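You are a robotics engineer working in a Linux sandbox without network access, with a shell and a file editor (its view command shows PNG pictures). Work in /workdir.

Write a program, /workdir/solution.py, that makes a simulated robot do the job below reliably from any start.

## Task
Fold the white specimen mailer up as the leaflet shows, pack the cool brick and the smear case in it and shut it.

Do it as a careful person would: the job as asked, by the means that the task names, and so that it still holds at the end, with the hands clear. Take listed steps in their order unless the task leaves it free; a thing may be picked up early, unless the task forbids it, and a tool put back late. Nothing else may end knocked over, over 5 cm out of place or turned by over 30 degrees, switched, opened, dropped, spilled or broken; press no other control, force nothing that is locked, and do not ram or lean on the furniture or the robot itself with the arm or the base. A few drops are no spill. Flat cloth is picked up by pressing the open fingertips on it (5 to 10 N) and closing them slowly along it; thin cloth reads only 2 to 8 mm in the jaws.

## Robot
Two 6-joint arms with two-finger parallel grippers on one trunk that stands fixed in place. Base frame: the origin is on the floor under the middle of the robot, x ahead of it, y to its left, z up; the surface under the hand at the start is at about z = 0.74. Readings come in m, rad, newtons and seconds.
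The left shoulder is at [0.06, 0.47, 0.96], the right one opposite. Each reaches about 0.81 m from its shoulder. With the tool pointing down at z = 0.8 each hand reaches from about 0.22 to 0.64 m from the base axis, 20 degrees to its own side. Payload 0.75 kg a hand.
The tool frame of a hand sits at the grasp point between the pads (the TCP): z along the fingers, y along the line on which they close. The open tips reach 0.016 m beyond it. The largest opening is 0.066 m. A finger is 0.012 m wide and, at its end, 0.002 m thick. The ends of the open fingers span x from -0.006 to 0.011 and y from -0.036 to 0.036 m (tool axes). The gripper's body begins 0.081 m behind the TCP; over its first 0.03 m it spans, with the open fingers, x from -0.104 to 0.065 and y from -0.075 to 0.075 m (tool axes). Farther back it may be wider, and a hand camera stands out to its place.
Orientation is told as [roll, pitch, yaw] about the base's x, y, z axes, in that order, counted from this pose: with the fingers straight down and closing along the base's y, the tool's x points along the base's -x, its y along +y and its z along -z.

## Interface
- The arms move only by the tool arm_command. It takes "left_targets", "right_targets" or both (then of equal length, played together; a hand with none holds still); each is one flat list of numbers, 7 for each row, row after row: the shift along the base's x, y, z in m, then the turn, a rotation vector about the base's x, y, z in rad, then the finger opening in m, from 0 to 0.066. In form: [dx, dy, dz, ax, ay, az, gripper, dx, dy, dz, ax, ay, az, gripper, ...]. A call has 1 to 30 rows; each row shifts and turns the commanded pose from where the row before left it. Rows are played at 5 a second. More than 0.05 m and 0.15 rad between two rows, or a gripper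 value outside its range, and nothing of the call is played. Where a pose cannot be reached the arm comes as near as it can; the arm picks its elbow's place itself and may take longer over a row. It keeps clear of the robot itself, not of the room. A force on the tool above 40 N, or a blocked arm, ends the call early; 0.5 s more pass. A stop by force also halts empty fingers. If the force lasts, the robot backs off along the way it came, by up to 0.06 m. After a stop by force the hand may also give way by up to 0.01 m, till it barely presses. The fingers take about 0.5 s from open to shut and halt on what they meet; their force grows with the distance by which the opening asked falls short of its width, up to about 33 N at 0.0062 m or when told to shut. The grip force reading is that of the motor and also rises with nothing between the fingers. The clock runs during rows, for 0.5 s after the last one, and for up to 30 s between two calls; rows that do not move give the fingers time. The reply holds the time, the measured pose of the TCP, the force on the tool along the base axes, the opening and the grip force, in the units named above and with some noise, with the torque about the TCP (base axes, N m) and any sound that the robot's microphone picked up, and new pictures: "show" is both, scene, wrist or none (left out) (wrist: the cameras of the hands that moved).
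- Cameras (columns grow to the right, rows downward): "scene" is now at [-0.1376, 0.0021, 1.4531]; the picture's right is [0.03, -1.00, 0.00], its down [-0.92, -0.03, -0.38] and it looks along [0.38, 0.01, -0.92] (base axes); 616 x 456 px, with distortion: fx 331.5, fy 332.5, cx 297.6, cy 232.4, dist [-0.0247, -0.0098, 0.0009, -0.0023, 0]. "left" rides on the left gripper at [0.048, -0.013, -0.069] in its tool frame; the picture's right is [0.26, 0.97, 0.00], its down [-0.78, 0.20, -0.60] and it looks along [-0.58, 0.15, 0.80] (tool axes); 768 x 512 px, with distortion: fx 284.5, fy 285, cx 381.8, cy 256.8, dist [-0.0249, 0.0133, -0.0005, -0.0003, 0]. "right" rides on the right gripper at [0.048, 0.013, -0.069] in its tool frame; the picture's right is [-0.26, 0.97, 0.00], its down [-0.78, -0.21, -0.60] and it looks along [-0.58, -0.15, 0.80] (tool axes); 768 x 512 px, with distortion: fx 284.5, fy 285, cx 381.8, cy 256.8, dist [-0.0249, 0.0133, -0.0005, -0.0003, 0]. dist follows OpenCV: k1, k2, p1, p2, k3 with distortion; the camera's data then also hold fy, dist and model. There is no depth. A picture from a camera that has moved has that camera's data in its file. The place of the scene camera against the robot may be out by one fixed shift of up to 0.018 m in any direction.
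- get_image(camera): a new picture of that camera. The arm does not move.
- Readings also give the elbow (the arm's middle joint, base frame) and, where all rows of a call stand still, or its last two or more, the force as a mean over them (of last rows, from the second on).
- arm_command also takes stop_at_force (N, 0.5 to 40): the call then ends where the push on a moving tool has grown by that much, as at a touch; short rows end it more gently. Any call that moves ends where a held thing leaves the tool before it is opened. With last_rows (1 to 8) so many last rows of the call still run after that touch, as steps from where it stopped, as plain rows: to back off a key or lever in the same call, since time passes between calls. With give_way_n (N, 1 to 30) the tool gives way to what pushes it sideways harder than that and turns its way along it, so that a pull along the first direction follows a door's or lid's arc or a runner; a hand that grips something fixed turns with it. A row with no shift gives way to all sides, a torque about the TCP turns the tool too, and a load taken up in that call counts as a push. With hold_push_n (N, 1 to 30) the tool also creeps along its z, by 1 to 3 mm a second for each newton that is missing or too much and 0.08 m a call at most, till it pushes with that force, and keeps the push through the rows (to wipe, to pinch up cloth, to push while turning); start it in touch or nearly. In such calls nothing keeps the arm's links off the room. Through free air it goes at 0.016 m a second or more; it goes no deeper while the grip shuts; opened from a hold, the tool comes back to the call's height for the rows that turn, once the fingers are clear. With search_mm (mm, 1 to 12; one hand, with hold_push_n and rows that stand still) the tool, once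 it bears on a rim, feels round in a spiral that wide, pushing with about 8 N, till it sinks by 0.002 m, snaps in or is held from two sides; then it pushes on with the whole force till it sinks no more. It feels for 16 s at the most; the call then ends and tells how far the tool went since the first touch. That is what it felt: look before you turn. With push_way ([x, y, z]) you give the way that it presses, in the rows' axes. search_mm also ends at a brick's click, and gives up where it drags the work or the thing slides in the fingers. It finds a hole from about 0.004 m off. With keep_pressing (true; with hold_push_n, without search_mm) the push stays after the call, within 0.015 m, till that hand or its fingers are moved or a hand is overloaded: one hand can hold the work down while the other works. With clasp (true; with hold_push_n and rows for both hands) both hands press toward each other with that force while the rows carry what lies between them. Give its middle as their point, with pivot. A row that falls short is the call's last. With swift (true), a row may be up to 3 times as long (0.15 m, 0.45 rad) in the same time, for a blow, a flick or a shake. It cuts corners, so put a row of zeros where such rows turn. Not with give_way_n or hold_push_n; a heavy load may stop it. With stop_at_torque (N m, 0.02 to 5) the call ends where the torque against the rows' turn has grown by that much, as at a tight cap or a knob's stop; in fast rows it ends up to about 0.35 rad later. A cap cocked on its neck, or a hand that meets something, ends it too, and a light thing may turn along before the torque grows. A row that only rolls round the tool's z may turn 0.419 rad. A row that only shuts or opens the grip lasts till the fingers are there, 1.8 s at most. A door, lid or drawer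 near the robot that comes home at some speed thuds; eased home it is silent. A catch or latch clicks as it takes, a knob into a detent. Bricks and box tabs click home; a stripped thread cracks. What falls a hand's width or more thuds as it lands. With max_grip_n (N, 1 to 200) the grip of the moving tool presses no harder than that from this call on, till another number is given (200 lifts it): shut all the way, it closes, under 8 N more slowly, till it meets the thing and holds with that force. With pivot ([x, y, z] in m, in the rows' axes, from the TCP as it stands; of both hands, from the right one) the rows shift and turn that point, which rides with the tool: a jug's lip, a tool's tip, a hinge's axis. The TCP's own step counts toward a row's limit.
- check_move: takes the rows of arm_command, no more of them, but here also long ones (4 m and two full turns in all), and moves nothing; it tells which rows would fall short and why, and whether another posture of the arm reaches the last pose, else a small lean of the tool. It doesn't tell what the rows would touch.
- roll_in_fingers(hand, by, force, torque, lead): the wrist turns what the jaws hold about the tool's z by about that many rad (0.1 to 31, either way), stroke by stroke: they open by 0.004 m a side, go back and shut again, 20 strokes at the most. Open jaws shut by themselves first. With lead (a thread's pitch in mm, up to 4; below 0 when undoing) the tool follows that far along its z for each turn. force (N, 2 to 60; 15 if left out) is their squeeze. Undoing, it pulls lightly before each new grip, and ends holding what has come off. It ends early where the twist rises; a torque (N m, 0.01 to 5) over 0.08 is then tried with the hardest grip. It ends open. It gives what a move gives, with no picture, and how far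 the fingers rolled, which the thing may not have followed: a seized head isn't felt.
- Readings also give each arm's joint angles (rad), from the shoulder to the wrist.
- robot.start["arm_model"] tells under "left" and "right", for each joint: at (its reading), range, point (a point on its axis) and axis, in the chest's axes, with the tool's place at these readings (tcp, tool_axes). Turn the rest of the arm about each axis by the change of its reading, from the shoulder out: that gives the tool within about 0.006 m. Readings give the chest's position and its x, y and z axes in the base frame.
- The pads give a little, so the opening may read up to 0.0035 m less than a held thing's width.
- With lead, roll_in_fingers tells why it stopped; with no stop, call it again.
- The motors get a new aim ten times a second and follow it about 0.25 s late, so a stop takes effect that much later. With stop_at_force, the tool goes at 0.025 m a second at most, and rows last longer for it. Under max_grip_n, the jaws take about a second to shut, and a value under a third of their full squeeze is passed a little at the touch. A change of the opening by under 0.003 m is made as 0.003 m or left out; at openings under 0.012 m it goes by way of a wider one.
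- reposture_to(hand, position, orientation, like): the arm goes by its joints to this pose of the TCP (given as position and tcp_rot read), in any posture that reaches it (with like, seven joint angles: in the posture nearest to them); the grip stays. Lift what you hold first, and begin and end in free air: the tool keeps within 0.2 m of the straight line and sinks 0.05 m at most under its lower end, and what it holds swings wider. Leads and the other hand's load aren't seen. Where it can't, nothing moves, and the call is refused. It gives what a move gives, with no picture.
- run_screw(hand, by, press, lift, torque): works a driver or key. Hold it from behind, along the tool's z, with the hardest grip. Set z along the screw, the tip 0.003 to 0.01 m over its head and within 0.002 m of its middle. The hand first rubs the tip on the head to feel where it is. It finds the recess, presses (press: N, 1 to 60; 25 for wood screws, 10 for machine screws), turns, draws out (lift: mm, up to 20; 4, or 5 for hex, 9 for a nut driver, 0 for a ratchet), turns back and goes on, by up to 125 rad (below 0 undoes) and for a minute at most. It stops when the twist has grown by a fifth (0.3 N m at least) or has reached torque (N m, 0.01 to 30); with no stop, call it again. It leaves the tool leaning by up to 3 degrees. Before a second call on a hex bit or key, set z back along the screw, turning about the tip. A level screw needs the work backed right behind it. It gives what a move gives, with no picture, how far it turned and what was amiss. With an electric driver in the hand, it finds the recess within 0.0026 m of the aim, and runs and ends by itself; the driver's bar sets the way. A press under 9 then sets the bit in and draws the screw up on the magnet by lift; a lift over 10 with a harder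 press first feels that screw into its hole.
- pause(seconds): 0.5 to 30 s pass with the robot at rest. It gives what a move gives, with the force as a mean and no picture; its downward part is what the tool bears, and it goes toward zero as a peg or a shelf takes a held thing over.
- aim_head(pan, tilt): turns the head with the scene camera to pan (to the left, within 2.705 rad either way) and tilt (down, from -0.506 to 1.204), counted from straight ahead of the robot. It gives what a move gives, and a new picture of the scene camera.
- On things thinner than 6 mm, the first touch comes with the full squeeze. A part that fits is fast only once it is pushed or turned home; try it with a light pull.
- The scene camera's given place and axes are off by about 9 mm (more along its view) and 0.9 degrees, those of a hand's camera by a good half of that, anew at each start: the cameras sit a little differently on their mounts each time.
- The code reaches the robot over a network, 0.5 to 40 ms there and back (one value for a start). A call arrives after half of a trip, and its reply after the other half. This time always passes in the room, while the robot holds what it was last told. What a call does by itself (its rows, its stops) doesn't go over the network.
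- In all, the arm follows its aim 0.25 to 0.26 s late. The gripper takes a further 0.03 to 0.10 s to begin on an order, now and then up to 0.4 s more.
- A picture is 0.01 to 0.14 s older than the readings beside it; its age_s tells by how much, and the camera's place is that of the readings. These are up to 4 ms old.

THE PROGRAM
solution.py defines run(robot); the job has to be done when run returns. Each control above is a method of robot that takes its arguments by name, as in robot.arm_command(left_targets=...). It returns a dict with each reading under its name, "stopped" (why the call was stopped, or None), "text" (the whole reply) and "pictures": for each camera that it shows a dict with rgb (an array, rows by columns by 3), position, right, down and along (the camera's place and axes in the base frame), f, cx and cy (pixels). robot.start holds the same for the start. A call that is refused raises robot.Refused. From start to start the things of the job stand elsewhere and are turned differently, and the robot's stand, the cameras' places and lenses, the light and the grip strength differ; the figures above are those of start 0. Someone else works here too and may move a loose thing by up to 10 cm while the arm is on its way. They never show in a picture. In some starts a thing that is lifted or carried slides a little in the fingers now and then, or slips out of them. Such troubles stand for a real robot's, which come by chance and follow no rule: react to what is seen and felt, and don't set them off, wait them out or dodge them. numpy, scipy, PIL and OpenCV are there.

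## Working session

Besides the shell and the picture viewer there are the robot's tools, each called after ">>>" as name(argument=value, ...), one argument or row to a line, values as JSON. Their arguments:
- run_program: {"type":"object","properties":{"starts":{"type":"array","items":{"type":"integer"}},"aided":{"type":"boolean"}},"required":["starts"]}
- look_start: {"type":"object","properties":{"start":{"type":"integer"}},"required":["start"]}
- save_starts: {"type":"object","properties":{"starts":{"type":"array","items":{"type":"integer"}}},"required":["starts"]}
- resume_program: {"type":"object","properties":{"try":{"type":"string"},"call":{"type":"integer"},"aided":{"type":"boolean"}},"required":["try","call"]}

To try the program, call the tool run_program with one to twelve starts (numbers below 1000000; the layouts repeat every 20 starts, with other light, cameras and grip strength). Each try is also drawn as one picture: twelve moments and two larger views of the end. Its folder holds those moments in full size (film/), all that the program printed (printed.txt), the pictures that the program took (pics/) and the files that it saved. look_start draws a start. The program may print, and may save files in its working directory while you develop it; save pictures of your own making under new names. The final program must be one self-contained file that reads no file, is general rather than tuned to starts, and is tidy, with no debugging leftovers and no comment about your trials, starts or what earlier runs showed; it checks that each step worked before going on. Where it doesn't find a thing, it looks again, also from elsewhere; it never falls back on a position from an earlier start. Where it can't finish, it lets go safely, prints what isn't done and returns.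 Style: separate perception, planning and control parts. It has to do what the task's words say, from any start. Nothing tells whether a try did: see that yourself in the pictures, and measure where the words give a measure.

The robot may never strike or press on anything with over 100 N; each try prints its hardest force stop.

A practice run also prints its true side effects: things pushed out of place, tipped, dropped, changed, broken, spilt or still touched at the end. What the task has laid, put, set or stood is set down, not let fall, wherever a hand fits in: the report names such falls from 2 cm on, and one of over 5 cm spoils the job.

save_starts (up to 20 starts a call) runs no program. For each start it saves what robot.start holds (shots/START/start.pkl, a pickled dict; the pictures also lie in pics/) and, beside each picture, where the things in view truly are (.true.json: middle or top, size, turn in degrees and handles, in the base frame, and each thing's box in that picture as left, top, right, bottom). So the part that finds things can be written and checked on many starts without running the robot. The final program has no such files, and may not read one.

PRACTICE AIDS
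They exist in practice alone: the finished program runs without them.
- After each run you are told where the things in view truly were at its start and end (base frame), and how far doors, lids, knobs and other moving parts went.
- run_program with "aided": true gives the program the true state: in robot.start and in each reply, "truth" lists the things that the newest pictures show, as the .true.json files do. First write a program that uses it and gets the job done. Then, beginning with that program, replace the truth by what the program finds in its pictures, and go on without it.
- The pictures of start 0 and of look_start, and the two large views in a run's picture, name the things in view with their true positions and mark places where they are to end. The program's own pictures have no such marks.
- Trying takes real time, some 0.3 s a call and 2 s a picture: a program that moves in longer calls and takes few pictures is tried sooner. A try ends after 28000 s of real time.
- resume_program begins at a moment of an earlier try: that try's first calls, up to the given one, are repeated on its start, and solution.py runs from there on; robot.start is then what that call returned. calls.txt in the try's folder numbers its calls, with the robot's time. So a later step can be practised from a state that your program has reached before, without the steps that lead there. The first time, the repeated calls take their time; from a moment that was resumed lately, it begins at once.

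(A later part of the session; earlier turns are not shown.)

View /tmp/a.png

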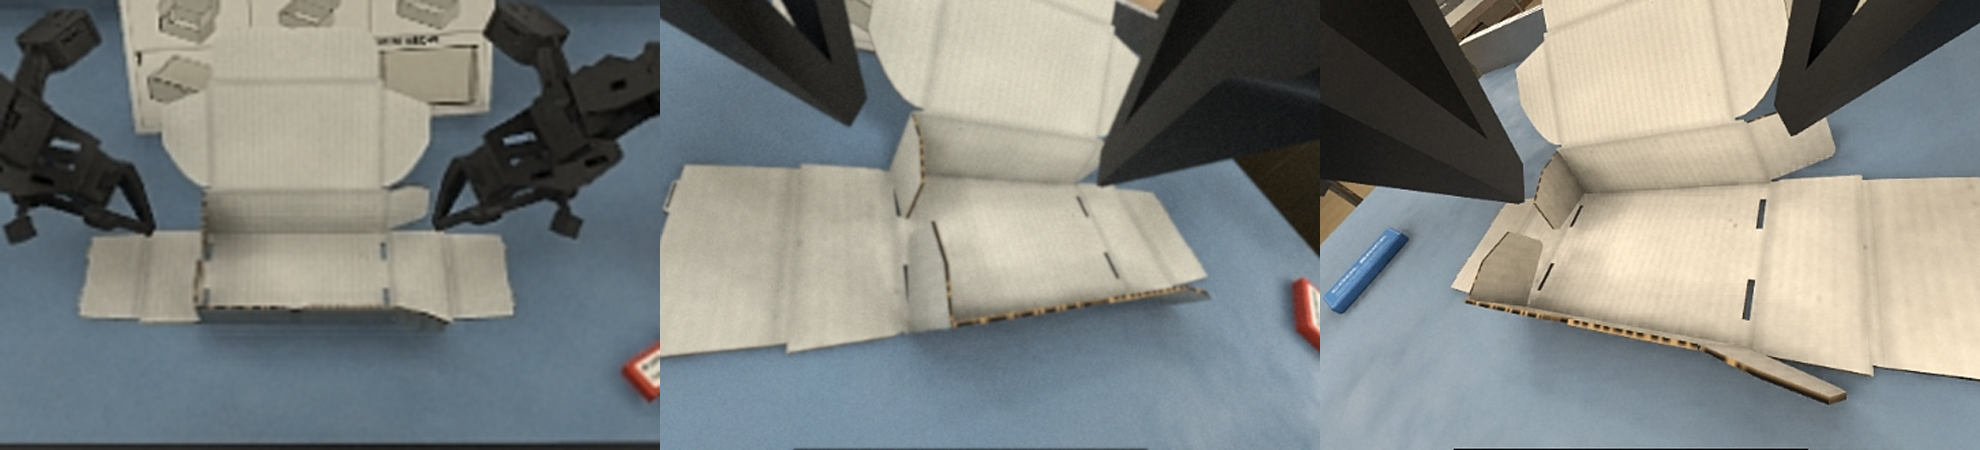

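```bash
cd /workdir && sed -n 1,275p src/b_track.py
```

```text
# ---- following the mailer while it is folded ----

def lineage(name):
    return [] if name == "base" else [name] + lineage(PANELS[name].parent)


def edge_samples():
    """Points on all cut edges and creases: their panel's number, place, outward direction, and whether cut."""
    rows = []
    for number, (name, rim) in enumerate(rim_samples(5 * MM).items()):
        beyond = rim[:, :2] + 2.5 * MM * rim[:, 2:]
        joined = {other: inside_polygon(panel.outline, beyond) for other, panel in PANELS.items()}
        to_child = np.any([joined[other] & (PANELS[other].parent == name) for other in PANELS], 0)
        cut = ~joined.get(PANELS[name].parent, to_child)
        tab = (np.abs(rim[:, 3]) > 0.9) & (np.abs(np.abs(rim[:, 0]) - 0.03) < 0.014)
        vague = name.endswith("inner") & (tab | ~cut)
        rows.append(np.c_[np.full(len(rim), number), rim, cut][~to_child & ~vague])
    rows = np.vstack(rows)
    level = np.zeros(len(rows))
    return rows[:, 0].astype(int), np.c_[rows[:, 1:3], level + CARD / 2], np.c_[rows[:, 3:5], level], rows[:, 5] > 0


EDGE_PANEL, EDGE_PLACE, EDGE_OUTWARD, EDGE_CUT = edge_samples()
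EDGE_TURNS_WITH = {crease: np.array([crease in lineage(name) for name in PANELS])[EDGE_PANEL] for crease in CREASES}


def card_depth(panels, eye, rays):
    """How far along each ray from `eye` the nearest panel lies, in lengths of that ray."""
    depth = np.full(len(rays), np.inf)
    for name, pose in panels.items():
        start, ways, outline = pose.inverse() @ eye, rays @ pose.R, PANELS[name].outline
        distance = (CARD / 2 - start[2]) / (ways[:, 2] + 1e-12)
        spots = start[:2] + distance[:, None] * ways[:, :2]
        hit = (distance > 0) & (distance < depth) & ((spots > outline.min(0)) & (spots < outline.max(0))).all(1)
        hit[hit] = inside_polygon(outline, spots[hit])
        depth[hit] = distance[hit]
    return depth


class Edges:
    """The mailer's edges that a view should show: steps from card to the background, brown lines amid card, and
    the groove of the unfolded tuck flap, which tells the lean of the lid before the white leaflet."""

    def __init__(self, view, mailer, chosen=slice(None)):
        self.view, panels, eye = view, mailer.panels(), view.pose.p
        numbers = np.arange(len(EDGE_PANEL))[chosen]
        cut = EDGE_CUT[numbers]
        R = np.array([pose.R for pose in panels.values()])[EDGE_PANEL[numbers]]
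        middle = np.array([pose.p for pose in panels.values()])[EDGE_PANEL[numbers]]
        middle += np.einsum("nij,nj->ni", R, EDGE_PLACE[numbers])
        outward = np.einsum("nij,nj->ni", R, EDGE_OUTWARD[numbers])
        distance = np.linalg.norm(middle - eye, axis=1, keepdims=True)
        sight, pixel = (middle - eye) / distance, distance / view.focal[0]
        facing = -R[:, :, 2] * np.sign(dots(R[:, :, 2], sight))[:, None]
        along = np.cross(facing, outward)
        across = np.cross(sight, along)
        across /= np.linalg.norm(across, axis=1, keepdims=True)

        beyond = middle + (CARD / 2 + 2.5 * pixel) * across - eye
        behind = card_depth(panels, eye, beyond / np.linalg.norm(beyond, axis=1, keepdims=True))
        line = np.isfinite(behind)
        groove = line & ~cut & EDGE_TURNS_WITH["tuck"][numbers] & (dots(R[:, :, 2], sight) < -0.3) & (mailer.angles["tuck"] < 30)
        points = middle + (groove | ~line)[:, None] * CARD / 2 * np.where((groove | cut)[:, None], facing, across)
        pixels, normals = image_normals(view, points, along, across)
        width = cut * np.maximum(dots(view.project(points - CARD * facing) - pixels, normals), 0)
        seen = (np.minimum(card_depth(panels, eye, sight), behind) > distance[:, 0] - 4 * MM) & view.shows(points)
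        seen &= groove | ~line | ((width > 1.3) & (behind > distance[:, 0] + 8 * MM))
        self.numbers, self.points, self.pixels, self.normals = numbers[seen], points[seen], pixels[seen], normals[seen]
        self.line, self.groove, self.width = line[seen], groove[seen], width[seen]
        fall = np.maximum(-sight[seen, 2], 1e-3)
        self.plain = self.line | (eye[0] + sight[seen, 0] * (eye[2] - TABLE_Z) / fall < LEAFLET_FOOT)

    def search(self, radius):
        """How far out each edge really lies, in pixels, and which were found."""
        if len(self.pixels) == 0:
            return np.zeros(0), np.zeros(0, bool)
        view, offsets = self.view, np.arange(-radius - 0.5, radius + 0.6, 0.5)
        tangent = self.normals[:, None, ::-1] * (1, -1)

        def colour(shift):
            pixels = self.pixels[:, None] + (offsets + np.reshape(shift, (-1, 1)))[..., None] * self.normals[:, None]
            return sum(sample(view.rgb, pixels + k * tangent) for k in (-2, 0, 2)) / 3

        table, card = view.tints
        inner, outer = view.whiteness(colour(-1)), view.whiteness(colour(1))
        far = colour(self.width + 2.5)
        brown = warmth(colour(self.width / 2)) > card + 0.1
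        step = (outer < 0.72 * inner) & (np.abs(warmth(colour(-2.5)) - card) < 0.2)
        step &= ((warmth(far) < (table + card) / 2) & (far[..., 2] > 0.3 * inner)) | (brown & (self.width > 1.5)[:, None])

        flanks = np.minimum(*(view.whiteness(colour(k * (self.width / 2 + 1))) for k in (-1, 1)))
        core = sum(colour(k * self.width / 3) for k in (-1, 0, 1)) / 3
        valley = (view.whiteness(core) < 0.7 * flanks) & (warmth(core) > card + 0.1)

        banks = [colour(k).sum(-1) for k in (-3, 3, 6)]
        dip = np.min(banks, 0) - core.sum(-1)
        faint = (core.sum(-1) > 0.8 * np.max(banks, 0)) & (np.abs(warmth(core) - card) < 0.2)

        kinds = [self.groove[:, None], self.line[:, None], True]
        strength = np.select(kinds, [dip, flanks - view.whiteness(core), inner - outer])
        offset, height = strongest_step(strength, np.select(kinds, [faint, valley, step], False), offsets, radius)
        return offset, height > 12

    def support(self, radius, penalty):
        """Edges that are found count for the mailer's shape; plain ones that are missing count against it."""
        offset, found = self.search(radius)
        return np.where(found, 0.7 - 0.5 * np.minimum((offset / radius) ** 2, 1), -penalty * self.plain).sum()

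    def share_found(self):
        return (self.search(2.0)[1] & self.plain).sum() / max(self.plain.sum(), 40)


CREASE_RANGES = {"front": (-3, 120), "back": (-3, 120), "lid": (-48, 96), "tuck": (-15, 111), "ear": (-54, 132),
                 "wing": (-24, 102), "outer": (0, 96), "inner": (0, 100)}
TOP_SHARE = 0.82    # the wall's narrow top is not seen by itself: it is taken to bend this much for each degree of the inner wall


def turned(mailer, crease, angle):
    top = {crease.replace("inner", "top"): TOP_SHARE * angle} if crease.endswith("inner") else {}
    return mailer.bent({crease: angle, **top})


def scan_crease(views, mailer, crease, reach):
    """The mailer with one crease turned to where the pictures show it."""
    kind, start = crease.split()[-1], mailer.angles[crease]
    angles = start + np.arange(-reach, reach + 1, 1.5 if kind == "inner" else 3.0)
    angles = np.unique(np.clip(angles, *CREASE_RANGES[kind]))
    chosen = EDGE_PANEL == list(PANELS).index(crease) if kind == "outer" else EDGE_TURNS_WITH[crease]

    def evidence(shape, edges=slice(None), penalty=1.2):
        support = sum(Edges(view, shape, edges).support(3.0, penalty) for view in views)
        return support - 0.1 * penalty * abs(shape.angles[crease] - start)

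    scores = np.array([evidence(turned(mailer, crease, angle), chosen, 0.3) for angle in angles])
    peaks = [k for k in np.argsort(-scores) if scores[k] == scores[max(k - 3, 0):k + 4].max()]
    shapes = [turned(mailer, crease, angles[k]) for k in peaks[:3]]
    if kind == "outer":
        shapes = [scan_crease(views, shape, crease.replace("outer", "inner"), reach) for shape in shapes]
    return max(shapes + [mailer], key=evidence)


def fit_mailer(views, mailer, creases, radii, chosen=slice(None)):
    """Adjusts the mailer's place, the given creases and, a little, the cameras' poses to the edges found."""
    count = 3 + len(creases)
    spread = np.r_[0.05, 0.05, 0.3, [0.2] * len(creases), np.tile([0.008] * 3 + [0.0015] * 3, len(views))]
    for radius in radii:
        panels, centre = mailer.panels(), mailer.pose.p
        slopes, offsets, strayed = [], [], [np.zeros(count)]
        for k, view in enumerate(views):
            edges = Edges(view, mailer, chosen)
            offset, found = edges.search(max(radius / 2, 2) if view.camera == "scene" else radius)
            points, normals = edges.points[found], edges.normals[found]
            pull = np.stack([dots(view.project(points + 1e-4 * e) - edges.pixels[found], normals) / 1e-4 for e in np.eye(3)], 1)
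            moment = np.cross(points - centre, pull)
            rows = np.zeros((len(points), len(spread)))
            rows[:, :3] = np.c_[pull[:, :2], moment[:, 2]]
            for column, crease in enumerate(creases, 3):
                pose, panel = panels[crease], PANELS[crease]
                rows[:, column] = np.cross(points - pose @ panel.pivot, pull) @ (pose.R @ panel.axis)
                rows[:, column] *= EDGE_TURNS_WITH[crease][edges.numbers[found]] * (1 + TOP_SHARE * crease.endswith("inner"))
            rows[:, count + 6 * k:count + 6 * k + 6] = -np.c_[moment, pull]
            moved = view.pose @ view.expected.inverse()
            strayed.append(np.r_[vec_rot(moved.R), moved @ centre - centre])
            slopes.append(rows)
            offsets.append(offset[found])
        slopes, offsets, change = np.vstack(slopes), np.concatenate(offsets), np.zeros(len(spread))
        for scale in np.geomspace(radius, max(radius / 6, 0.5), 6):
            weights = 0.4 / (1 + ((offsets - slopes @ change) / scale) ** 2)
            change = np.linalg.solve(slopes.T * weights @ slopes + np.diag(spread ** -2),
                                     slopes.T @ (weights * offsets) - np.concatenate(strayed) / spread ** 2)
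        mailer = Mailer(Pose(centre + (*change[:2], 0), rot_z(change[2]) @ mailer.pose.R), mailer.angles)
        for crease, turn in zip(creases, change[3:]):
            mailer = turned(mailer, crease, mailer.angles[crease] + np.degrees(turn))
        for view, six in zip(views, change[count:].reshape(-1, 6)):
            view.pose = Pose(centre) @ nudge(six) @ Pose(-centre) @ view.pose
    return mailer


def search_mailer(view, mailer, reach, turns):
    """The mailer moved to where its outline against the table fits a view best."""
    table, card = view.tints
    split, lit = (table + card) / 2, view.rgb.max(-1) > 50
    is_table, is_card = (np.float32(lit & mask) for mask in (warmth(view.rgb) < split, warmth(view.rgb) > split))
    shifts = np.mgrid[-reach:reach + MM:5 * MM, -reach:reach + MM:5 * MM, 0:1].reshape(3, -1).T
    best = (-np.inf, mailer)
    for turn in turns:
        tried = Mailer(mailer.pose @ Pose(R=rot_z(turn)), mailer.angles)
        edges = Edges(view, tried, slice(None, None, 2))
        pixels, out = view.project(edges.points[~edges.line] + shifts[:, None]), 2.5 * edges.normals[~edges.line]
        if pixels.size:
            scores = (sample(is_card, pixels - out) * sample(is_table, pixels + out)).sum(1)
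            scores -= 30 * np.linalg.norm(shifts, axis=1) + 3 * abs(turn)
            if scores.max() > best[0]:
                best = (scores.max(), Mailer(tried.pose.shifted(shifts[scores.argmax()]), mailer.angles))
    return best[1]


def locate_mailer(scene, mailer):
    """The mailer moved to where the scene camera shows it, or None if it does not."""
    best, most = None, 0.35
    for reach, widest in ((0.03, 12), (0.12, 36), (0.2, 72)):
        found = search_mailer(scene, mailer, reach, np.radians(np.arange(-widest, widest + 1, 4)))
        found = fit_mailer([scene], found, [], (8, 4, 4))
        share, scene.pose = Edges(scene, found).share_found(), scene.expected
        if share > most + 0.05:
            best, most = found, share
        if most > 0.8 - 2 * (reach - 0.03):
            break
    return best


def refine_mailer(views, mailer, creases):
    """Where the mailer is and how the given creases stand, once its place is roughly known."""
    for view in views:
        view.pose = view.expected
    steady = ~np.any([EDGE_TURNS_WITH[crease] for crease in creases] + [np.zeros(len(EDGE_PANEL), bool)], 0)
    if sum(Edges(view, mailer, steady).plain.sum() for view in views) > 100:
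        mailer = fit_mailer(views, mailer, [], (12, 8, 5), steady)
    for reach in (180, 18):
        for crease in creases:
            mailer = scan_crease(views, mailer, crease, reach)
        mailer = fit_mailer(views, mailer, creases, (8, 6, 4, 3, 2))
    return mailer


def track_mailer(views, guesses, creases):
    """The mailer as the views show it, the first being the scene camera's, and the share of its edges that they show.

    The guesses are tried in turn till one leads to a good fit: where the scene camera finds each, then where each was.
    """
    best, most = None, 0.0
    for search, enough in ((True, 0.85), (False, 0.72)):
        for guess in guesses:
            if most > enough:
                break
            views[0].pose = views[0].expected
            start = (search and locate_mailer(views[0], guess)) or guess
            mailer = refine_mailer(views, start, sorted(creases, key=CREASES.index))
            share = np.mean([Edges(view, mailer).share_found() for view in views])
            if share > most:
                best, most = mailer, share
    return best, most


def settle_lid(views, mailer):
    """Corrects a lid that seems to be down, and so has no outline of its own.

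    It lies where the two hands' views agree on its print; if they nowhere do, it has sprung half open.
    """
    us, vs = np.arange(LID_U + 45 * MM, TUCK_U - 8 * MM, MM), np.arange(-0.07, 0.07, MM)

    def agreement(shape):
        greys = [np.log(view.top_view(shape.panels()["lid"], us, vs, 0).mean(-1) + 30) for view in views[1:]]
        prints = [np.clip(grey - cv2.GaussianBlur(grey, (0, 0), 4), -0.15, 0.15).ravel() for grey in greys]
        return prints[0] @ prints[1] / (np.prod(np.linalg.norm(prints, axis=1)) + 1e-6)

    best = max((mailer.bent({"lid": angle}) for angle in np.arange(64, 98, 0.5)), key=agreement)
    if agreement(best) > 0.3:
        return best
    mailer = mailer.bent({"lid": 50, "tuck": 66})
    for crease in ("lid", "tuck", "lid"):
        mailer = scan_crease(views, mailer, crease, 9)
    return fit_mailer(views, mailer, ["lid", "tuck"], (8, 6, 4, 3, 2))


def shape_guesses(expected, before):
    """How the mailer may look after an attempt: as expected, halfway there, or as it was."""
    guesses = [expected]
    if max(abs(expected.angles[crease] - before[crease]) for crease in CREASES) > 5:
        for share in (0.65, 0.0):
            guesses.append(expected.bent({crease: angle + share * (expected.angles[crease] - angle)
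                                          for crease, angle in before.items()}))
    return guesses
```

```bash
cd /workdir; ls; ls runs | tail -30; wc -l src/*.py
```

```text
dev
pics
runs
shots
snaps
solution.py
src
src_old1
start0
120_start428
121_start428
122_start428
123_start428
124_start428
125_start428
126_start428
127_start500
127_start501
127_start502
127_start503
127_start504
127_start505
127_start506
127_start507
127_start508
127_start509
128_start503
129_start503
130_start506
131_start510
131_start511
131_start512
131_start513
131_start514
131_start515
131_start516
131_start517
131_start518
131_start519
   368 src/a_geometry.py
   258 src/b_perception.py
   316 src/b_track.py
   236 src/c_control.py
   263 src/d_plan.py
   344 src/e_job.py
   576 src/f_fold.py
   110 src/g_job.py
  2471 total
```

```bash
cd /workdir; cat src/f_fold.py
```

```text
# ======================================================================================
# The folds
# ======================================================================================

PRYING_PLACE = (0.305, 0.02, np.radians(-15))
FOLDING_PLACE = (0.405, 0.0, 0.0)
CLOSING_PLACE = (0.39, 0.0, 0.0)
WALLS = ("front", "back", "lid")


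class Folder(Workbench):
    """One attempt at each fold. Card keeps about 0.6 of a bend, so all creases are bent far beyond square."""

    presses = 0    # on the side wall that was last rolled in

    # ---- moving the mailer ----

    def inspect(self, *creases):
        """Stands back and measures; again if the mailer is found far from where it was thought to be."""
        for _ in range(3):
            expected = self.mailer.pose
            try:
                self.stand_back(*HANDS)
            except Setback:
                self.withdraw()
                with suppress(Setback):
                    self.park()
                    self.stand_back(*HANDS)
            with suppress(Setback):
                self.measure(*creases)
                if self.mailer.pose.near(expected, 0.04, 0.25):
                    return
        raise Unfinished("keep the mailer in view")

    def bring_to(self, place, distance=9 * MM, angle=0.06):
        goal = table_pose(*place, self.mailer.pose.p[2])
        for _ in range(4):
            if self.mailer.pose.near(goal, distance, angle):
                return
            if self.angles["left outer"] < 10:
                self.drag(goal)
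            else:
                self.carry(goal)
            self.inspect()

    def drag(self, goal):
        """Drags the mailer with a fingertip of each hand."""
        start = self.mailer.pose
        spots = {hand: easiest(self.room(hand, but=self.mailer), [start, goal], dragging_poses(hand, self.angles), 0.0)
                 for hand in HANDS}
        if None in spots.values():
            raise Setback("the mailer lies out of reach")
        for hand in HANDS:
            self.move(hand, (start @ spots[hand]).shifted(mm(0, 0, 25)), 0.0)
        self.confirm_place()
        rises = self.land({hand: start @ spots[hand] for hand in HANDS}, 7)
        spots = {hand: spot.shifted((0, 0, rises[hand])) for hand, spot in spots.items()}
        pulls = {hand: 3 * unit((goal @ spot).p - (start @ spot).p) for hand, spot in spots.items()}
        self.rig.follow({hand: [start.toward(goal, share) @ spots[hand] for share in (0.02, 0.33, 0.66, 1, 1)] for hand in HANDS},
                        step=5 * MM, pushes={hand: [pulls[hand] + (0, 0, -7)] * 4 + [(0, 0, -4)] for hand in HANDS})
        self.mailer.pose = goal
        self.lift_off(*HANDS)

    def carry(self, goal):
        """Slides the mailer by its finished right wall."""
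        grip = self.pinch_wall("right")
        self.rig.follow({"right": [self.mailer.pose.toward(goal, share) @ grip for share in (0.5, 1)]}, step=4 * MM)
        self.mailer.pose = goal
        self.let_go_wall("right")

    # ---- front and back walls ----

    def crease_back(self):
        """Gets the lid off the table, then bends the back wall up by the lid's right wing.

        The lid is measured while the base is held down: a slightly creased blank can rock over onto its lid.
        """
        self.bring_to(PRYING_PLACE)
        self.hold("left", -8, 10, attitude(-5, 22, 90), force=11)
        for _ in range(6):
            self.stand_back("right")
            self.measure("back", "lid")
            if (panel_poses(self.angles)["right wing"] @ mm(170, -136, 0))[2] > 9 * MM:
                break
            self.pry_lid()
        else:
            raise Setback("the lid stays on the table")
        self.scoop_wing()
        self.lead("right", [wing_pinch(back, 6, twist) for back, twist in ((45, 10), (55, 25), (65, 30), (78, 30))], 6)
        self.angles.update(back=40, lid=6)
        self.wait(8)
        self.lead("right", [wing_pinch(60, 6, 10), wing_pinch(45, 6)], 6)
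        self.leave_wing()
        self.lift_off("left")

    def pry_lid(self):
        """Buckles the lid up by pushing on the rim of its right wing, so that the wing stays off the table."""
        R, spot, outward = attitude(8, -22, 70), mm(211, -108, 0), rot_z(-0.34)[:, 0]
        corner = lowest_corner(R, OPEN, (1, 0, 0))

        def rim(back):
            return panel_poses({"back": back, "lid": min(0.8 * back, 10 + 0.2 * back)})["lid"] @ spot

        beside = placed(spot + 6 * MM * outward, R, corner)
        self.move("right", self.mailer.pose @ beside.shifted(mm(0, 0, 30)), OPEN)
        rise = self.land({"right": self.mailer.pose @ beside}, 3)["right"]

        def follow_rim(knots, step, weight=0):
            self.lead_braced("right", [placed(rim(back) + (0, 0, rise), R, corner) for back, _ in knots], step,
                             [force * unit(mm(56.5, -40, 0) - rim(back)) - (0, 0, weight) for back, force in knots])

        follow_rim([(0, 8)] * 2, 2, 3.5)
        follow_rim([(3, 8), (6, 8), (10, 8), (15, 7), (20, 6), (26, 5), (32, 4), (38, 3)], 6)
        self.note("pried")
        self.wait(4)
        follow_rim([(30, 1), (22, 0), (14, 0)], 8)
        self.slide("right", *(mm((0, 0, 0), (22, -8, 0), (25, -45, 0)) @ self.mailer.pose.R.T))
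        self.angles.update(back=10, lid=2)

    def scoop_wing(self):
        """Scoops the raised wing up with the lower finger and pinches it."""
        def tip(v, z):
            return placed(mm(178, v, z), attitude(0, -58, 0), mm(3.5, -33, 16.5))

        self.move("right", self.mailer.pose @ tip(-175, 25), OPEN)
        self.lead("right", [tip(-165, 9), tip(-150, 4.5)], 5, free=True)
        self.lead("right", [tip(-123, 4.5)], 5)
        scoop = [(5, 12, 5, 17, 25, 66), (12, 15, 8, 20, 15, 66), (20, 18, 10, 25, 8, 66), (26, 18, 10, 30, 0, 26),
                 (32, 16, 8, 30, 0, 8)]
        self.lead("right", [wing_pinch(back, lid, 0, wing, 0, depth, ramp, width * MM)
                            for back, lid, wing, depth, ramp, width in scoop], 5, openings=[row[-1] * MM for row in scoop])
        self.pinch("right")

    def reach_wing(self):
        """Brings the open right hand beside the lid's right wing; gives the pose that has the wing between the jaws."""
        back, lid = self.angles["back"], self.angles["lid"]
        around = wing_pinch(back, lid, ramp=np.interp(back + lid, (45, 65), (25, 0)), opening=0.0)
        self.move("right", self.mailer.pose @ around.shifted(mm(0, -55, 0)), 0.06)
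        return around

    def pinch_wing(self, around):
        back, lid = self.angles["back"], self.angles["lid"]
        self.lead("right", [around], 8, free=True)
        self.lead("right", [wing_pinch(max(back, 52), lid, opening=0.0)], 6, openings=[0.012])
        self.pinch("right")

    def leave_wing(self):
        self.rig.grip({"right": 0.062})
        self.slide("right", *(mm((0, -45, 0), (-30, -70, 40)) @ self.mailer.pose.R.T))

    def hold_flap(self, harder):
        self.hold("left", 0, 175, attitude(0, 28, 90), OPEN, 17 + harder / 2)

    def crease_front(self):
        """Holds the front wall on the table and tips the rest of the mailer up, which creases that wall."""
        self.bring_to(FOLDING_PLACE)
        around = self.reach_wing()
        self.hold("left", -78, -20, attitude(-22, 10, -90))
        self.pinch_wing(around)
        self.lead("right", [wing_pinch(44, 6, twist, front=front)
                            for front, twist in ((10, 5), (20, 5), (35, 10), (45, 10), (53, 12), (63, 12))], 8)
        self.note("tipped")
        self.wait(12)
        self.lead("right", [wing_pinch(44, 6, front=front) for front in (55, 45, 35)], 8)
        self.lift_off("left")
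        self.angles["front"] = 38
        self.move("left", rpy_pose((0.30, 0.30, 0.98), 0, 0, -1.2))
        self.lead("right", [wing_pinch(back, 6, front=front) for front, back in ((25, 44), (12, 46), (0, 49))], 8)
        self.angles.update(front=32, back=42)
        self.leave_wing()

    def press_home(self, hand, pose, push):
        """Presses till the hand has sunk to the pose, since card gives way slowly, and lets the crease take."""
        for harder in np.arange(1.0, 2.3, 0.12):
            self.lead(hand, [pose], 2, [harder * np.array(push)])
            self.wait(1.5)
            if self.trail(hand)[2] < 1.5 * MM:
                break
        self.note("home", harder)
        self.lead(hand, [pose], 2, [0.6 * harder * np.array(push)])
        self.wait(8)

    def fold_back(self, further):
        """Presses the back wall far over with the upright lid."""
        self.bring_to(FOLDING_PLACE)
        around = self.reach_wing()
        self.hold_flap(further)
        self.pinch_wing(around)
        self.lead("right", [wing_pinch(*row) for row in ((70, 6, 5), (100, 6, 16), (120, -2, 28))
                            if row[0] > min(self.angles["back"], 110)], 7)
        self.check_pinch("right")
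        self.angles.update({"back": 87, "lid": -29, "left back ear": -26, "right back ear": -26})
        knots = [(127, -17, 20, 12), (134, -35, 10, 9), (141, -50, 5, 7)]
        self.lead("right", [wing_pinch(*row[:3]) for row in knots], 3, [(0, 0, -row[3]) for row in knots])
        self.press_home("right", wing_pinch(156 + further / 2, -55, 11 + further / 2), (0, 0, -8))
        self.lead("right", [wing_pinch(*row) for row in ((135, -47), (110, -38))], 8)
        self.leave_wing()
        self.lift_off("left")

    def fold_front(self, further):
        """Pushes the front wall far over."""
        self.bring_to(FOLDING_PLACE)
        self.hold_flap(further)
        start = self.angles["front"]
        first = front_push(start, -16, 0.056)
        self.move("right", self.mailer.pose @ first.shifted(mm(-8, 0, 25)), 0.056)
        self.lead("right", [first.shifted(mm(-8, 0, 0)), first.shifted(mm(-2, 0, 0))], 6, free=True)
        knots = [(angle, -18, 0.056, 4, angle) for angle in (36, 50, 65, 80, 95) if angle > start]
        knots += [(110, -22, 0.05, 4, 115), (125, -25, 0.04, 5, 135), (138, -28, 0.035, 8, 152)]
        self.lead("right", [front_push(*row[:3]) for row in knots], 5,
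                  [force * rot_y(np.radians(way))[:, 2] for *_, force, way in knots], [row[2] for row in knots])
        self.angles.update({"front": 88, "left front ear": -13, "right front ear": -13})
        self.press_home("right", front_push(150 + further, -28, 0.035), (2.6, 0, -9.7))
        self.lead("right", [front_push(*row, 0.035) for row in ((125, -25), (110, -22), (95, -20), (75, -20))], 10)
        self.slide("right", mm(0, 0, 40))
        self.lift_off("left")

    def square_walls(self, further):
        """Nudges the walls upright again: folding the ears in leaves them leaning out."""
        self.bring_to(FOLDING_PLACE, 13 * MM, 0.08)
        self.hold_flap(further)
        if self.angles["front"] < 87:
            first = front_push(self.angles["front"] - 5, -12, 0.05)
            self.move("right", self.mailer.pose @ first.shifted(mm(-5, 0, 25)), 0.05)
            self.lead("right", [first.shifted(mm(-5, 0, 0))], 6, free=True)
            self.lead("right", [front_push(93 + further, -12, 0.05)], 3, [(1.5, 0, 0)])
            self.lead("right", [first, first.shifted(mm(0, 0, 30))], 8, free=True)
            self.angles["front"] = 89
        if self.angles["back"] < 87:
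            lid = self.angles["lid"]
            self.lead("right", [self.reach_wing()], 8, free=True)
            self.lead("right", [wing_pinch(94 + further, lid + 12, opening=0.06)], 4)
            self.lead("right", [wing_pinch(90, lid, opening=0.0)], 8, free=True)
            self.angles["back"] = 88
            self.leave_wing()
        self.lift_off("left")

    # ---- ears ----

    # Where the fingertip touches an ear, and rows of: the ear's angle, the hand's lean toward u and outward, its yaw.
    EAR_SWEEPS = {
        "back": ((78, 139), [(-38, 12, 54, 90), (-10, 3, 48, 90), (25, -6, 42, 90), (50, -14, 26, 85), (75, -24, 12, 80),
                             (100, -31, 5, 85), (130, -33, 3, 90), (156, -33, 3, 90)]),
        "front": ((-80, 140), [(-38, 2, 45, 90), (30, 0, 45, 90), (70, 0, 38, 90), (100, 0, 22, 90), (130, 0, 8, 90),
                               (159, 0, 3, 90)]),
    }

    def fold_ears(self, hand, further):
        self.bring_to(FOLDING_PLACE)
        other, s = OTHER[hand], -SIDE[hand]
        self.hold(other, 0, 120 * s, attitude(0, 28 * s, 90 * s), OPEN, 16)
        for wall in ("back", "front"):
            if self.angles[f"{hand} {wall} ear"] < 85:
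                self.fold_ear(hand, wall, further)
        self.lift_off(other)

    def fold_ear(self, hand, wall, further):
        """Sweeps an ear far in with a fingertip."""
        s, ear = SIDE[hand], f"{hand} {wall} ear"
        (u, v), knots = self.EAR_SWEEPS[wall]

        def touch(angle, lean_u, lean_v, yaw):
            return against({**self.angles, wall: 87, ear: angle}, ear, (u, s * v), attitude(lean_u, s * lean_v, -s * yaw))

        deepest, *last = knots[-1]
        path = [touch(*row) for row in between(knots, 3)[:-1] if row[0] > self.angles[ear] - 36]
        self.move(hand, self.mailer.pose @ path[0] @ Pose(mm(0, 0, -40)), 0.0)
        self.lead(hand, path[:1], 8, free=True)
        self.lead(hand, path[1:] + [touch(deepest + further, *last)], 5)
        self.angles[ear] = 90
        self.wait(10)
        self.lead(hand, [touch(135, *last), touch(110, *last), touch(110, *last) @ Pose(mm(0, 0, -50))], 10, free=True)

    # ---- side walls ----

    def hold_base(self, hand):
        self.bring_to(FOLDING_PLACE, 13 * MM, 0.08)
        s = SIDE[hand]
        self.hold(hand, -16, 37 * s, attitude(0, 19 * s, 90 * s))

    def pry_flap(self, hand):
        """Buckles a side flap up by pushing on its end, so that the end stays off the table."""
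        s, inner = SIDE[hand], f"{hand} inner"
        out, R = np.array([0, s, 0.0]), attitude(0, 18 * s, 0)

        def rim(outer, rest):
            return under_edge(flap_angles(hand, outer, rest / 2, rest / 2), inner, (0, s * 220.4), R, 0.04, out)

        def push(outer, rest):
            return 7 * unit(s * mm(0, 98, 0) - rim(outer, rest) @ lowest_corner(R, 0.04, out))

        self.hold_base(OTHER[hand])
        beside = self.mailer.pose @ rim(0, 0).shifted(7 * MM * out)
        self.move(hand, beside.shifted(mm(0, 0, 20)), 0.04)
        level = (0, 0, self.land({hand: beside}, 3)[hand])
        self.lead_braced(hand, [rim(0, 0).shifted(level)] * 3, 2, [(0, -7 * s, -2)])
        arc = ((2, 3), (4, 9), (6, 16), (5, 24), (3, 32), (1, 40), (0, 48))
        self.lead_braced(hand, [rim(*row).shifted(level) for row in arc], 3, [push(*row) for row in arc])
        self.angles.update(flap_angles(hand, 0, 8, 10))
        self.wait(3)
        self.note("pried")
        self.lead_braced(hand, [rim(*arc[-1])] * 2, 6, [(0, 0, 0)])
        self.slide(hand, self.mailer.pose.R @ (0.03 * out))
        self.lift_off(OTHER[hand])

    def raise_flap(self, hand):
        """Slips a finger under the flap's end and lifts the outer wall up against the ears."""
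        s, inner = SIDE[hand], f"{hand} inner"
        out, R = np.array([0, s, 0.0]), attitude(0, 42 * s, 0)

        def tip(v, z):
            return placed(mm(0, s * v, z), R, lowest_corner(R, 0.04, out))

        def touch(*angles):
            return against(flap_angles(hand, *angles), inner, (-5, s * 208), R, 0.04, out)

        self.hold_base(OTHER[hand])
        self.move(hand, self.mailer.pose @ tip(240, 25), 0.04)
        self.lead(hand, [tip(231, 9), tip(228, 4)], 4, free=True)
        self.lead(hand, [tip(205, 4)], 3, [-2 * out])
        self.lead(hand, [touch(*row) for row in ((5, 18, 6), (20, 20, 8), (40, 21, 9), (55, 21, 9), (70, 21, 9), (85, 21, 9),
                                                 (90, 26, 12), (90, 36, 15))], 7)
        self.angles.update(flap_angles(hand, 48, 14, 16))
        self.wait(5)
        self.lead(hand, [touch(*row) for row in ((85, 24, 7), (60, 22, 5), (35, 18, 3))], 12, free=True)
        self.draw_back(hand, 0.03)
        self.lift_off(OTHER[hand])

    def is_rolled(self, hand):
        return self.angles[f"{hand} outer"] > 82 and (self.has_clicked() or self.angles[f"{hand} inner"] > 85)

    def is_latched(self, hand):
        return self.is_rolled(hand) and self.presses > (0 if self.has_clicked() else 2)

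    def advance_flap(self, hand):
        """Does what a side flap needs next, by how it is seen to stand."""
        end = panel_poses(self.angles)[f"{hand} inner"] @ (0, SIDE[hand] * INNER_END, 0)
        if self.is_rolled(hand):
            self.latch_flap(hand)
        elif self.angles[f"{hand} outer"] > 25:
            self.close_side(hand)
        elif end[2] > 7 * MM:
            self.raise_flap(hand)
        else:
            self.pry_flap(hand)

    def close_side(self, hand):
        """Rolls a raised flap in over the ears, which stand too high for that on a wall that leans out."""
        self.presses = 0
        self.rig.sounds.clear()
        if self.angles["left outer"] < 10 and (self.angles["front"] < 85 or self.angles["back"] < 83):
            self.square_walls(0)
            self.inspect(*WALLS)
        self.hold_base(OTHER[hand])
        self.roll_flap(hand)
        self.hook_flap(hand)

    def roll_flap(self, hand):
        """Rolls the inner wall over and down with one finger while the other backs the outer wall.

        On the way the finger presses the wall's narrow top square, which would else lift the tabs off their slots.
        """
        s, outer, inner = SIDE[hand], f"{hand} outer", f"{hand} inner"
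        inward = np.array([0, -s, 0.0])

        def touch(*row):
            R = attitude(-18, s * row[3], 0)
            return against(flap_angles(hand, *row[:3]), inner, (-12, s * 208), R, 0.056, inward)

        def astride(v, z, outside, lean=0):
            R = attitude(np.interp(lean, (10, 25), (-18, -10)), s * lean, 0)
            opening = (outside - v) * MM / np.cos(np.radians(lean))
            return placed(mm(-12, s * v, z), R, lowest_corner(R, opening, inward)), opening

        def roll(knots):
            poses, openings = zip(*[astride(*row[:4]) for row in knots])
            self.lead(hand, poses, 2, [push * inward - (0, 0, weight) for *_, weight, push in knots], openings)

        if self.angles[inner] < 40:
            path = [touch(*row) for row in ((35, 18, 3, 15), (60, 24, 8, 15), (88, 25, 9, 15), (90, 38, 15, 15),
                                            (90, 55, 15, 15), (90, 70, 15, 15))]
            self.move(hand, self.mailer.pose @ path[0].shifted(mm(0, 0, 25)), 0.056)
            self.lead(hand, path[:1], 8, free=True)
            self.lead(hand, path[1:], 6)
            self.note("level")
        else:
            pose, opening = astride(50, 64, 101, 18)
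            pose = panel_poses({outer: 90})[outer].inverse() @ pose
            walls = [panel_poses({outer: angle})[outer] for angle in np.linspace(min(self.angles[outer], 80) - 8, 90, 5)]
            self.move(hand, self.mailer.pose @ walls[0] @ pose @ Pose(mm(0, 0, -45)), opening)
            self.lead(hand, [walls[0] @ pose], 6)
            self.note("astride")
            self.lead(hand, [wall @ pose for wall in walls], 4, [0.6 * k * wall.R[:, 2] for k, wall in enumerate(walls)])
            self.note("upright")
        roll([(48, 63, 100.6, 15, 1, 0), (66, 63, 100, 38, 2, 1), (80, 61, 100, 60, 3, 3), (80, 56, 100, 60, 10, 3),
              (80, 54, 104, 60, 16, 2)])
        self.angles.update(flap_angles(hand, 52, 45, 55))
        self.wait(5)
        self.note("squared")
        roll([(80, 52, 102, 54, 12, 1), (79, 44, 101, 35, 8, 1), (79, 32, 101, 22, 4, 0)])
        self.wait(3)
        self.note("half")
        roll([(77, 18, 101, 10, 2, 0), (76, 14, 101, 0, 2, 0), (87, 12, 100, 0, 0, 0)])
        self.angles.update(flap_angles(hand, 90, 81, 99))
        self.note("down")

    def has_clicked(self):
        return self.rig.sounds.count("click") >= 2

    def hook_flap(self, hand):
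        """Grips the double wall and rocks the hand inward, which shears the inner wall's tabs down into their slots."""
        self.lead(hand, [wall_grip(hand, 33)], 6, openings=[0.016], free=True)
        self.rig.grip({hand: 0.0}, max_grip_n=20)
        self.note("gripped")
        self.lift_off(OTHER[hand])
        self.stand_back(OTHER[hand])
        for _ in range(4):
            self.rig.grip({hand: 0.0}, max_grip_n=30)
            self.lead(hand, [wall_grip(hand, 33, rock) for rock in (0, 12, 24)], 2, [(0, 0, -10)])
            self.note("rocked")
            self.relax(hand)
            if self.has_clicked():
                break
            self.rig.grip({hand: self.rig.arms[hand].width + 5 * MM})
            self.lead(hand, [wall_grip(hand, 33)], 4, openings=[0.014], free=True)
        self.rig.grip({hand: 0.03}, max_grip_n=200)
        self.lead(hand, [wall_grip(hand, 45), wall_grip(hand, 85)], 10, openings=[0.036], free=True)

    def latch_flap(self, hand):
        """Presses on the inner wall's top till both tabs have clicked."""
        self.bear_on_wall(hand, 0, 80, 62)
        self.presses += 1
        for force in (14, 17, 20, 23, 26):
            self.note("pressed")
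            if self.rig.arms[hand].force[2] > 27 or (force > 20 and self.has_clicked()):
                break
            self.rig.follow({hand: [self.rig.goal(hand)] * 3}, pushes={hand: np.outer((2, 1, 0), (0, 0, 1)) - (0, 0, force)})
        self.leave_wall(hand)

    # ---- packing ----

    def set_aside(self, item):
        """Moves an item out of the room that the folding needs."""
        self.pick(item)
        hand = item.hand
        others = [other.pose.p for other in self.items if other.pose is not None]
        spots = [table_pose(x, 0.44 * SIDE[hand], turn, self.mailer.pose.p[2])
                 for x in (0.36, 0.30, 0.44, 0.50) for turn in np.radians(np.arange(0, 360, 30))]
        spot = max((spot for spot in spots if all(np.linalg.norm(spot.p - p) > 0.11 for p in others)),
                   key=lambda spot: min(0.4, *(ease(hand, (spot @ item.grip).shifted((0, 0, z))) for z in (0, 0.08)))
                   - 0.02 * (spot @ item.grip).gap(self.rig.tool(hand))[1] - abs(spot.p[0] - 0.36))
        self.slide(hand, mm(0, 0, 35))
        self.move(hand, (spot @ item.grip).shifted(mm(0, 0, 30)))
        self.set_down(item, spot)

    def pack(self, item):
        """Lays an item in the middle of the mailer, on what is in there already, with its length from side to side."""
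        self.pick(item)
        hand = item.hand
        self.slide(hand, mm(0, 0, 85))
        self.check_load(hand, item)
        self.stand_back(OTHER[hand])
        self.measure()
        u, v, level = self.stack_top
        spot = max((table_pose(u, v, turn, level) for turn in (-np.pi / 2, np.pi / 2)),
                   key=lambda spot: -SIDE[hand] * (spot @ item.grip).R[1, 2])
        tool = spot @ item.grip
        self.approach(hand, tool.shifted(mm(-8, 0, 85)), None)
        self.check_load(hand, item)
        self.lead(hand, [tool.shifted(mm(-4, 0, 45)), tool.shifted(mm(0, 0, 18))], 8, free=True)
        self.set_down(item, self.mailer.pose @ spot)

    def blocks_lid(self, item):
        """Looks whether the uppermost item has slid up to a wall, where the lid's flaps go in."""
        foot = self.mailer.pose @ (self.stack_top - (0, 0, item.size[2]))
        item.pose = locate_item(self.rig.look("left"), item, foot, 0.06, self.mailer)
        return self.mailer.holds(item) and not self.mailer.holds(item, 12 * MM)

    # ---- the lid ----

    def turn_flap(self, hand, name, grip, deepest, rest):
        """Pinches a flap of the lid with the hand at `grip` (in the flat blank) and turns it about its crease."""
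        def pinch(angle):
            return panel_poses({**self.angles, name: angle})[name] @ grip

        start, away = max(self.angles[name], 22), Pose(mm(0, 0, -55))
        self.move(hand, self.mailer.pose @ pinch(start) @ away, 0.06)
        self.lead(hand, [pinch(start)], 8, free=True)
        self.pinch(hand)
        self.lead(hand, [pinch(angle) for angle in np.linspace(start, deepest, 9)[1:]], 8)
        self.angles[name] = rest
        self.wait(6)
        self.lead(hand, [pinch(angle) for angle in np.linspace(deepest, rest, 4)[1:]], 10)
        self.rig.grip({hand: 0.03})
        self.lead(hand, [pinch(rest) @ away], 10, free=True)

    def hold_wall(self, hand):
        self.bring_to(CLOSING_PLACE, 11 * MM)
        self.lead(hand, [self.pinch_wall(hand)], 2, [(0, 0, -8)])

    def fold_tuck(self, further):
        self.hold_wall("left")
        grip = placed(mm(243, -50, 1.4), rot_z(np.radians(24)) @ attitude(0, -90, 180))
        self.turn_flap("right", "tuck", grip, 115 + further, 66)
        self.let_go_wall("left")

    def fold_wing(self, hand, further):
        """Turns a wing in, then squeezes it far over toward the lid."""
        s, wing = SIDE[hand], f"{hand} wing"
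        self.hold_wall(OTHER[hand])
        R = attitude(0, 90 * s, 0)
        if self.angles[wing] < 50:
            self.turn_flap(hand, wing, placed(mm(162, s * 111, 1.4), rot_z(np.radians(-35 * s)) @ R), 104, 58)
        lid = panel_poses(self.angles)["lid"]

        def pad(v, z, opening):
            return lid @ placed(mm(178, s * v, z), R, TIP + (0, np.sign(R[2, 1]) * opening * MM / 2, 0))

        def go(knots, step, free=False):
            self.lead(hand, [pad(*row) for row in knots], step, openings=[row[2] * MM for row in knots], free=free)

        squeezed = 2 + 49.4 * np.sin(np.radians(157 + further))
        self.move(hand, self.mailer.pose @ pad(150, 26, 60), 0.06)
        go([(125, 26, 60)], 8, True)
        go([(105, 28, 60), (92, 34, 60), (78, 36, 56), (50, 33, 45), (36, 31, 38)], 5)
        go([(36, squeezed, squeezed)], 3)
        self.angles[wing] = 91
        self.wait(6)
        go([(36, 45, 48), (45, 61, 66), (45, 61, 66), (150, 61, 66)], 8, True)
        self.let_go_wall(OTHER[hand])

    def shut_lid(self):
        """Pulls the lid down with one finger while the other turns the tuck flap in behind the front wall."""
        def hand_attitude(lid, tilt):
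            return rot_y(np.radians(-tilt)) @ attitude(0, np.interp(lid, (0, 50), (35, 6)), -90)

        def pull(lid, tilt, opening=OPEN):
            return against({**self.angles, "lid": lid}, "lid", (212, 0), hand_attitude(lid, tilt), opening, (1, 0, 0))

        def astride(lid, tuck, depth):
            poses = panel_poses({**self.angles, "lid": lid, "tuck": tuck})
            behind, before = poses["lid"] @ mm(210, 0, 0), poses["tuck"] @ mm(TUCK_U / MM + depth, 0, 0)
            across = behind - before
            R, opening = hand_attitude(lid, np.degrees(np.arctan2(across[2], across[0]))), np.linalg.norm(across)
            return placed(before, R, lowest_corner(R, opening, (-1, 0, 0))), opening

        self.bring_to(CLOSING_PLACE, 11 * MM)
        self.bear_on_wall("right", -5, 90.5, 75)
        start = self.angles["lid"]
        first = pull(start - 10, 0)
        self.move("left", self.mailer.pose @ first @ Pose(mm(0, 0, -70)), OPEN)
        self.lead("left", [first], 8, free=True)
        self.angles["back"] = 89
        if start < 68:
            arc = [lid for lid in (0, 15, 30, 45) if lid > start] + [54]
            self.lead("left", [pull(lid, 0) for lid in arc], 6, [-2.3 * rot_y(np.radians(-lid))[:, 0] for lid in arc])
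            self.angles["lid"] = 40
            self.note("pulled")
            poses, openings = zip(*[astride(54, *row) for row in ((66, 34), (85, 36), (100, 36), (116, 36))])
            self.lead("left", poses, 4, [(-1, 0, -2), (1, 0, -3), (1.5, 0, -3), (1.8, 0, -3)], openings)
            self.note("turned")
            push = self.insist("left")
            self.note("insisted", push)
            poses, openings = zip(*[astride(*row) for row in ((62, 114, 33), (70, 104, 27), (76, 94, 20))])
            self.lead("left", poses, 3, [push * (0.7, 0.7, 1), (0.5, 0, -2.5), (0, 0, -2)], openings)
            self.note("entered")
        self.lead("left", [pull(78, 20, 0.06), pull(82, 10, 0.06)], 5, [(0, 0, -1.5)], [0.06])
        push = self.insist("left") * (1, 1, 0)
        self.note("low", push)
        self.angles.update(lid=90, tuck=88)
        self.lead("left", [pull(91, 5, 0.06)] * 2, 4, [push - (0, 0, 4), push - (0, 0, 10)])
        self.leave_wall("right")
        self.wait(3)
        self.lift_off("left")
```

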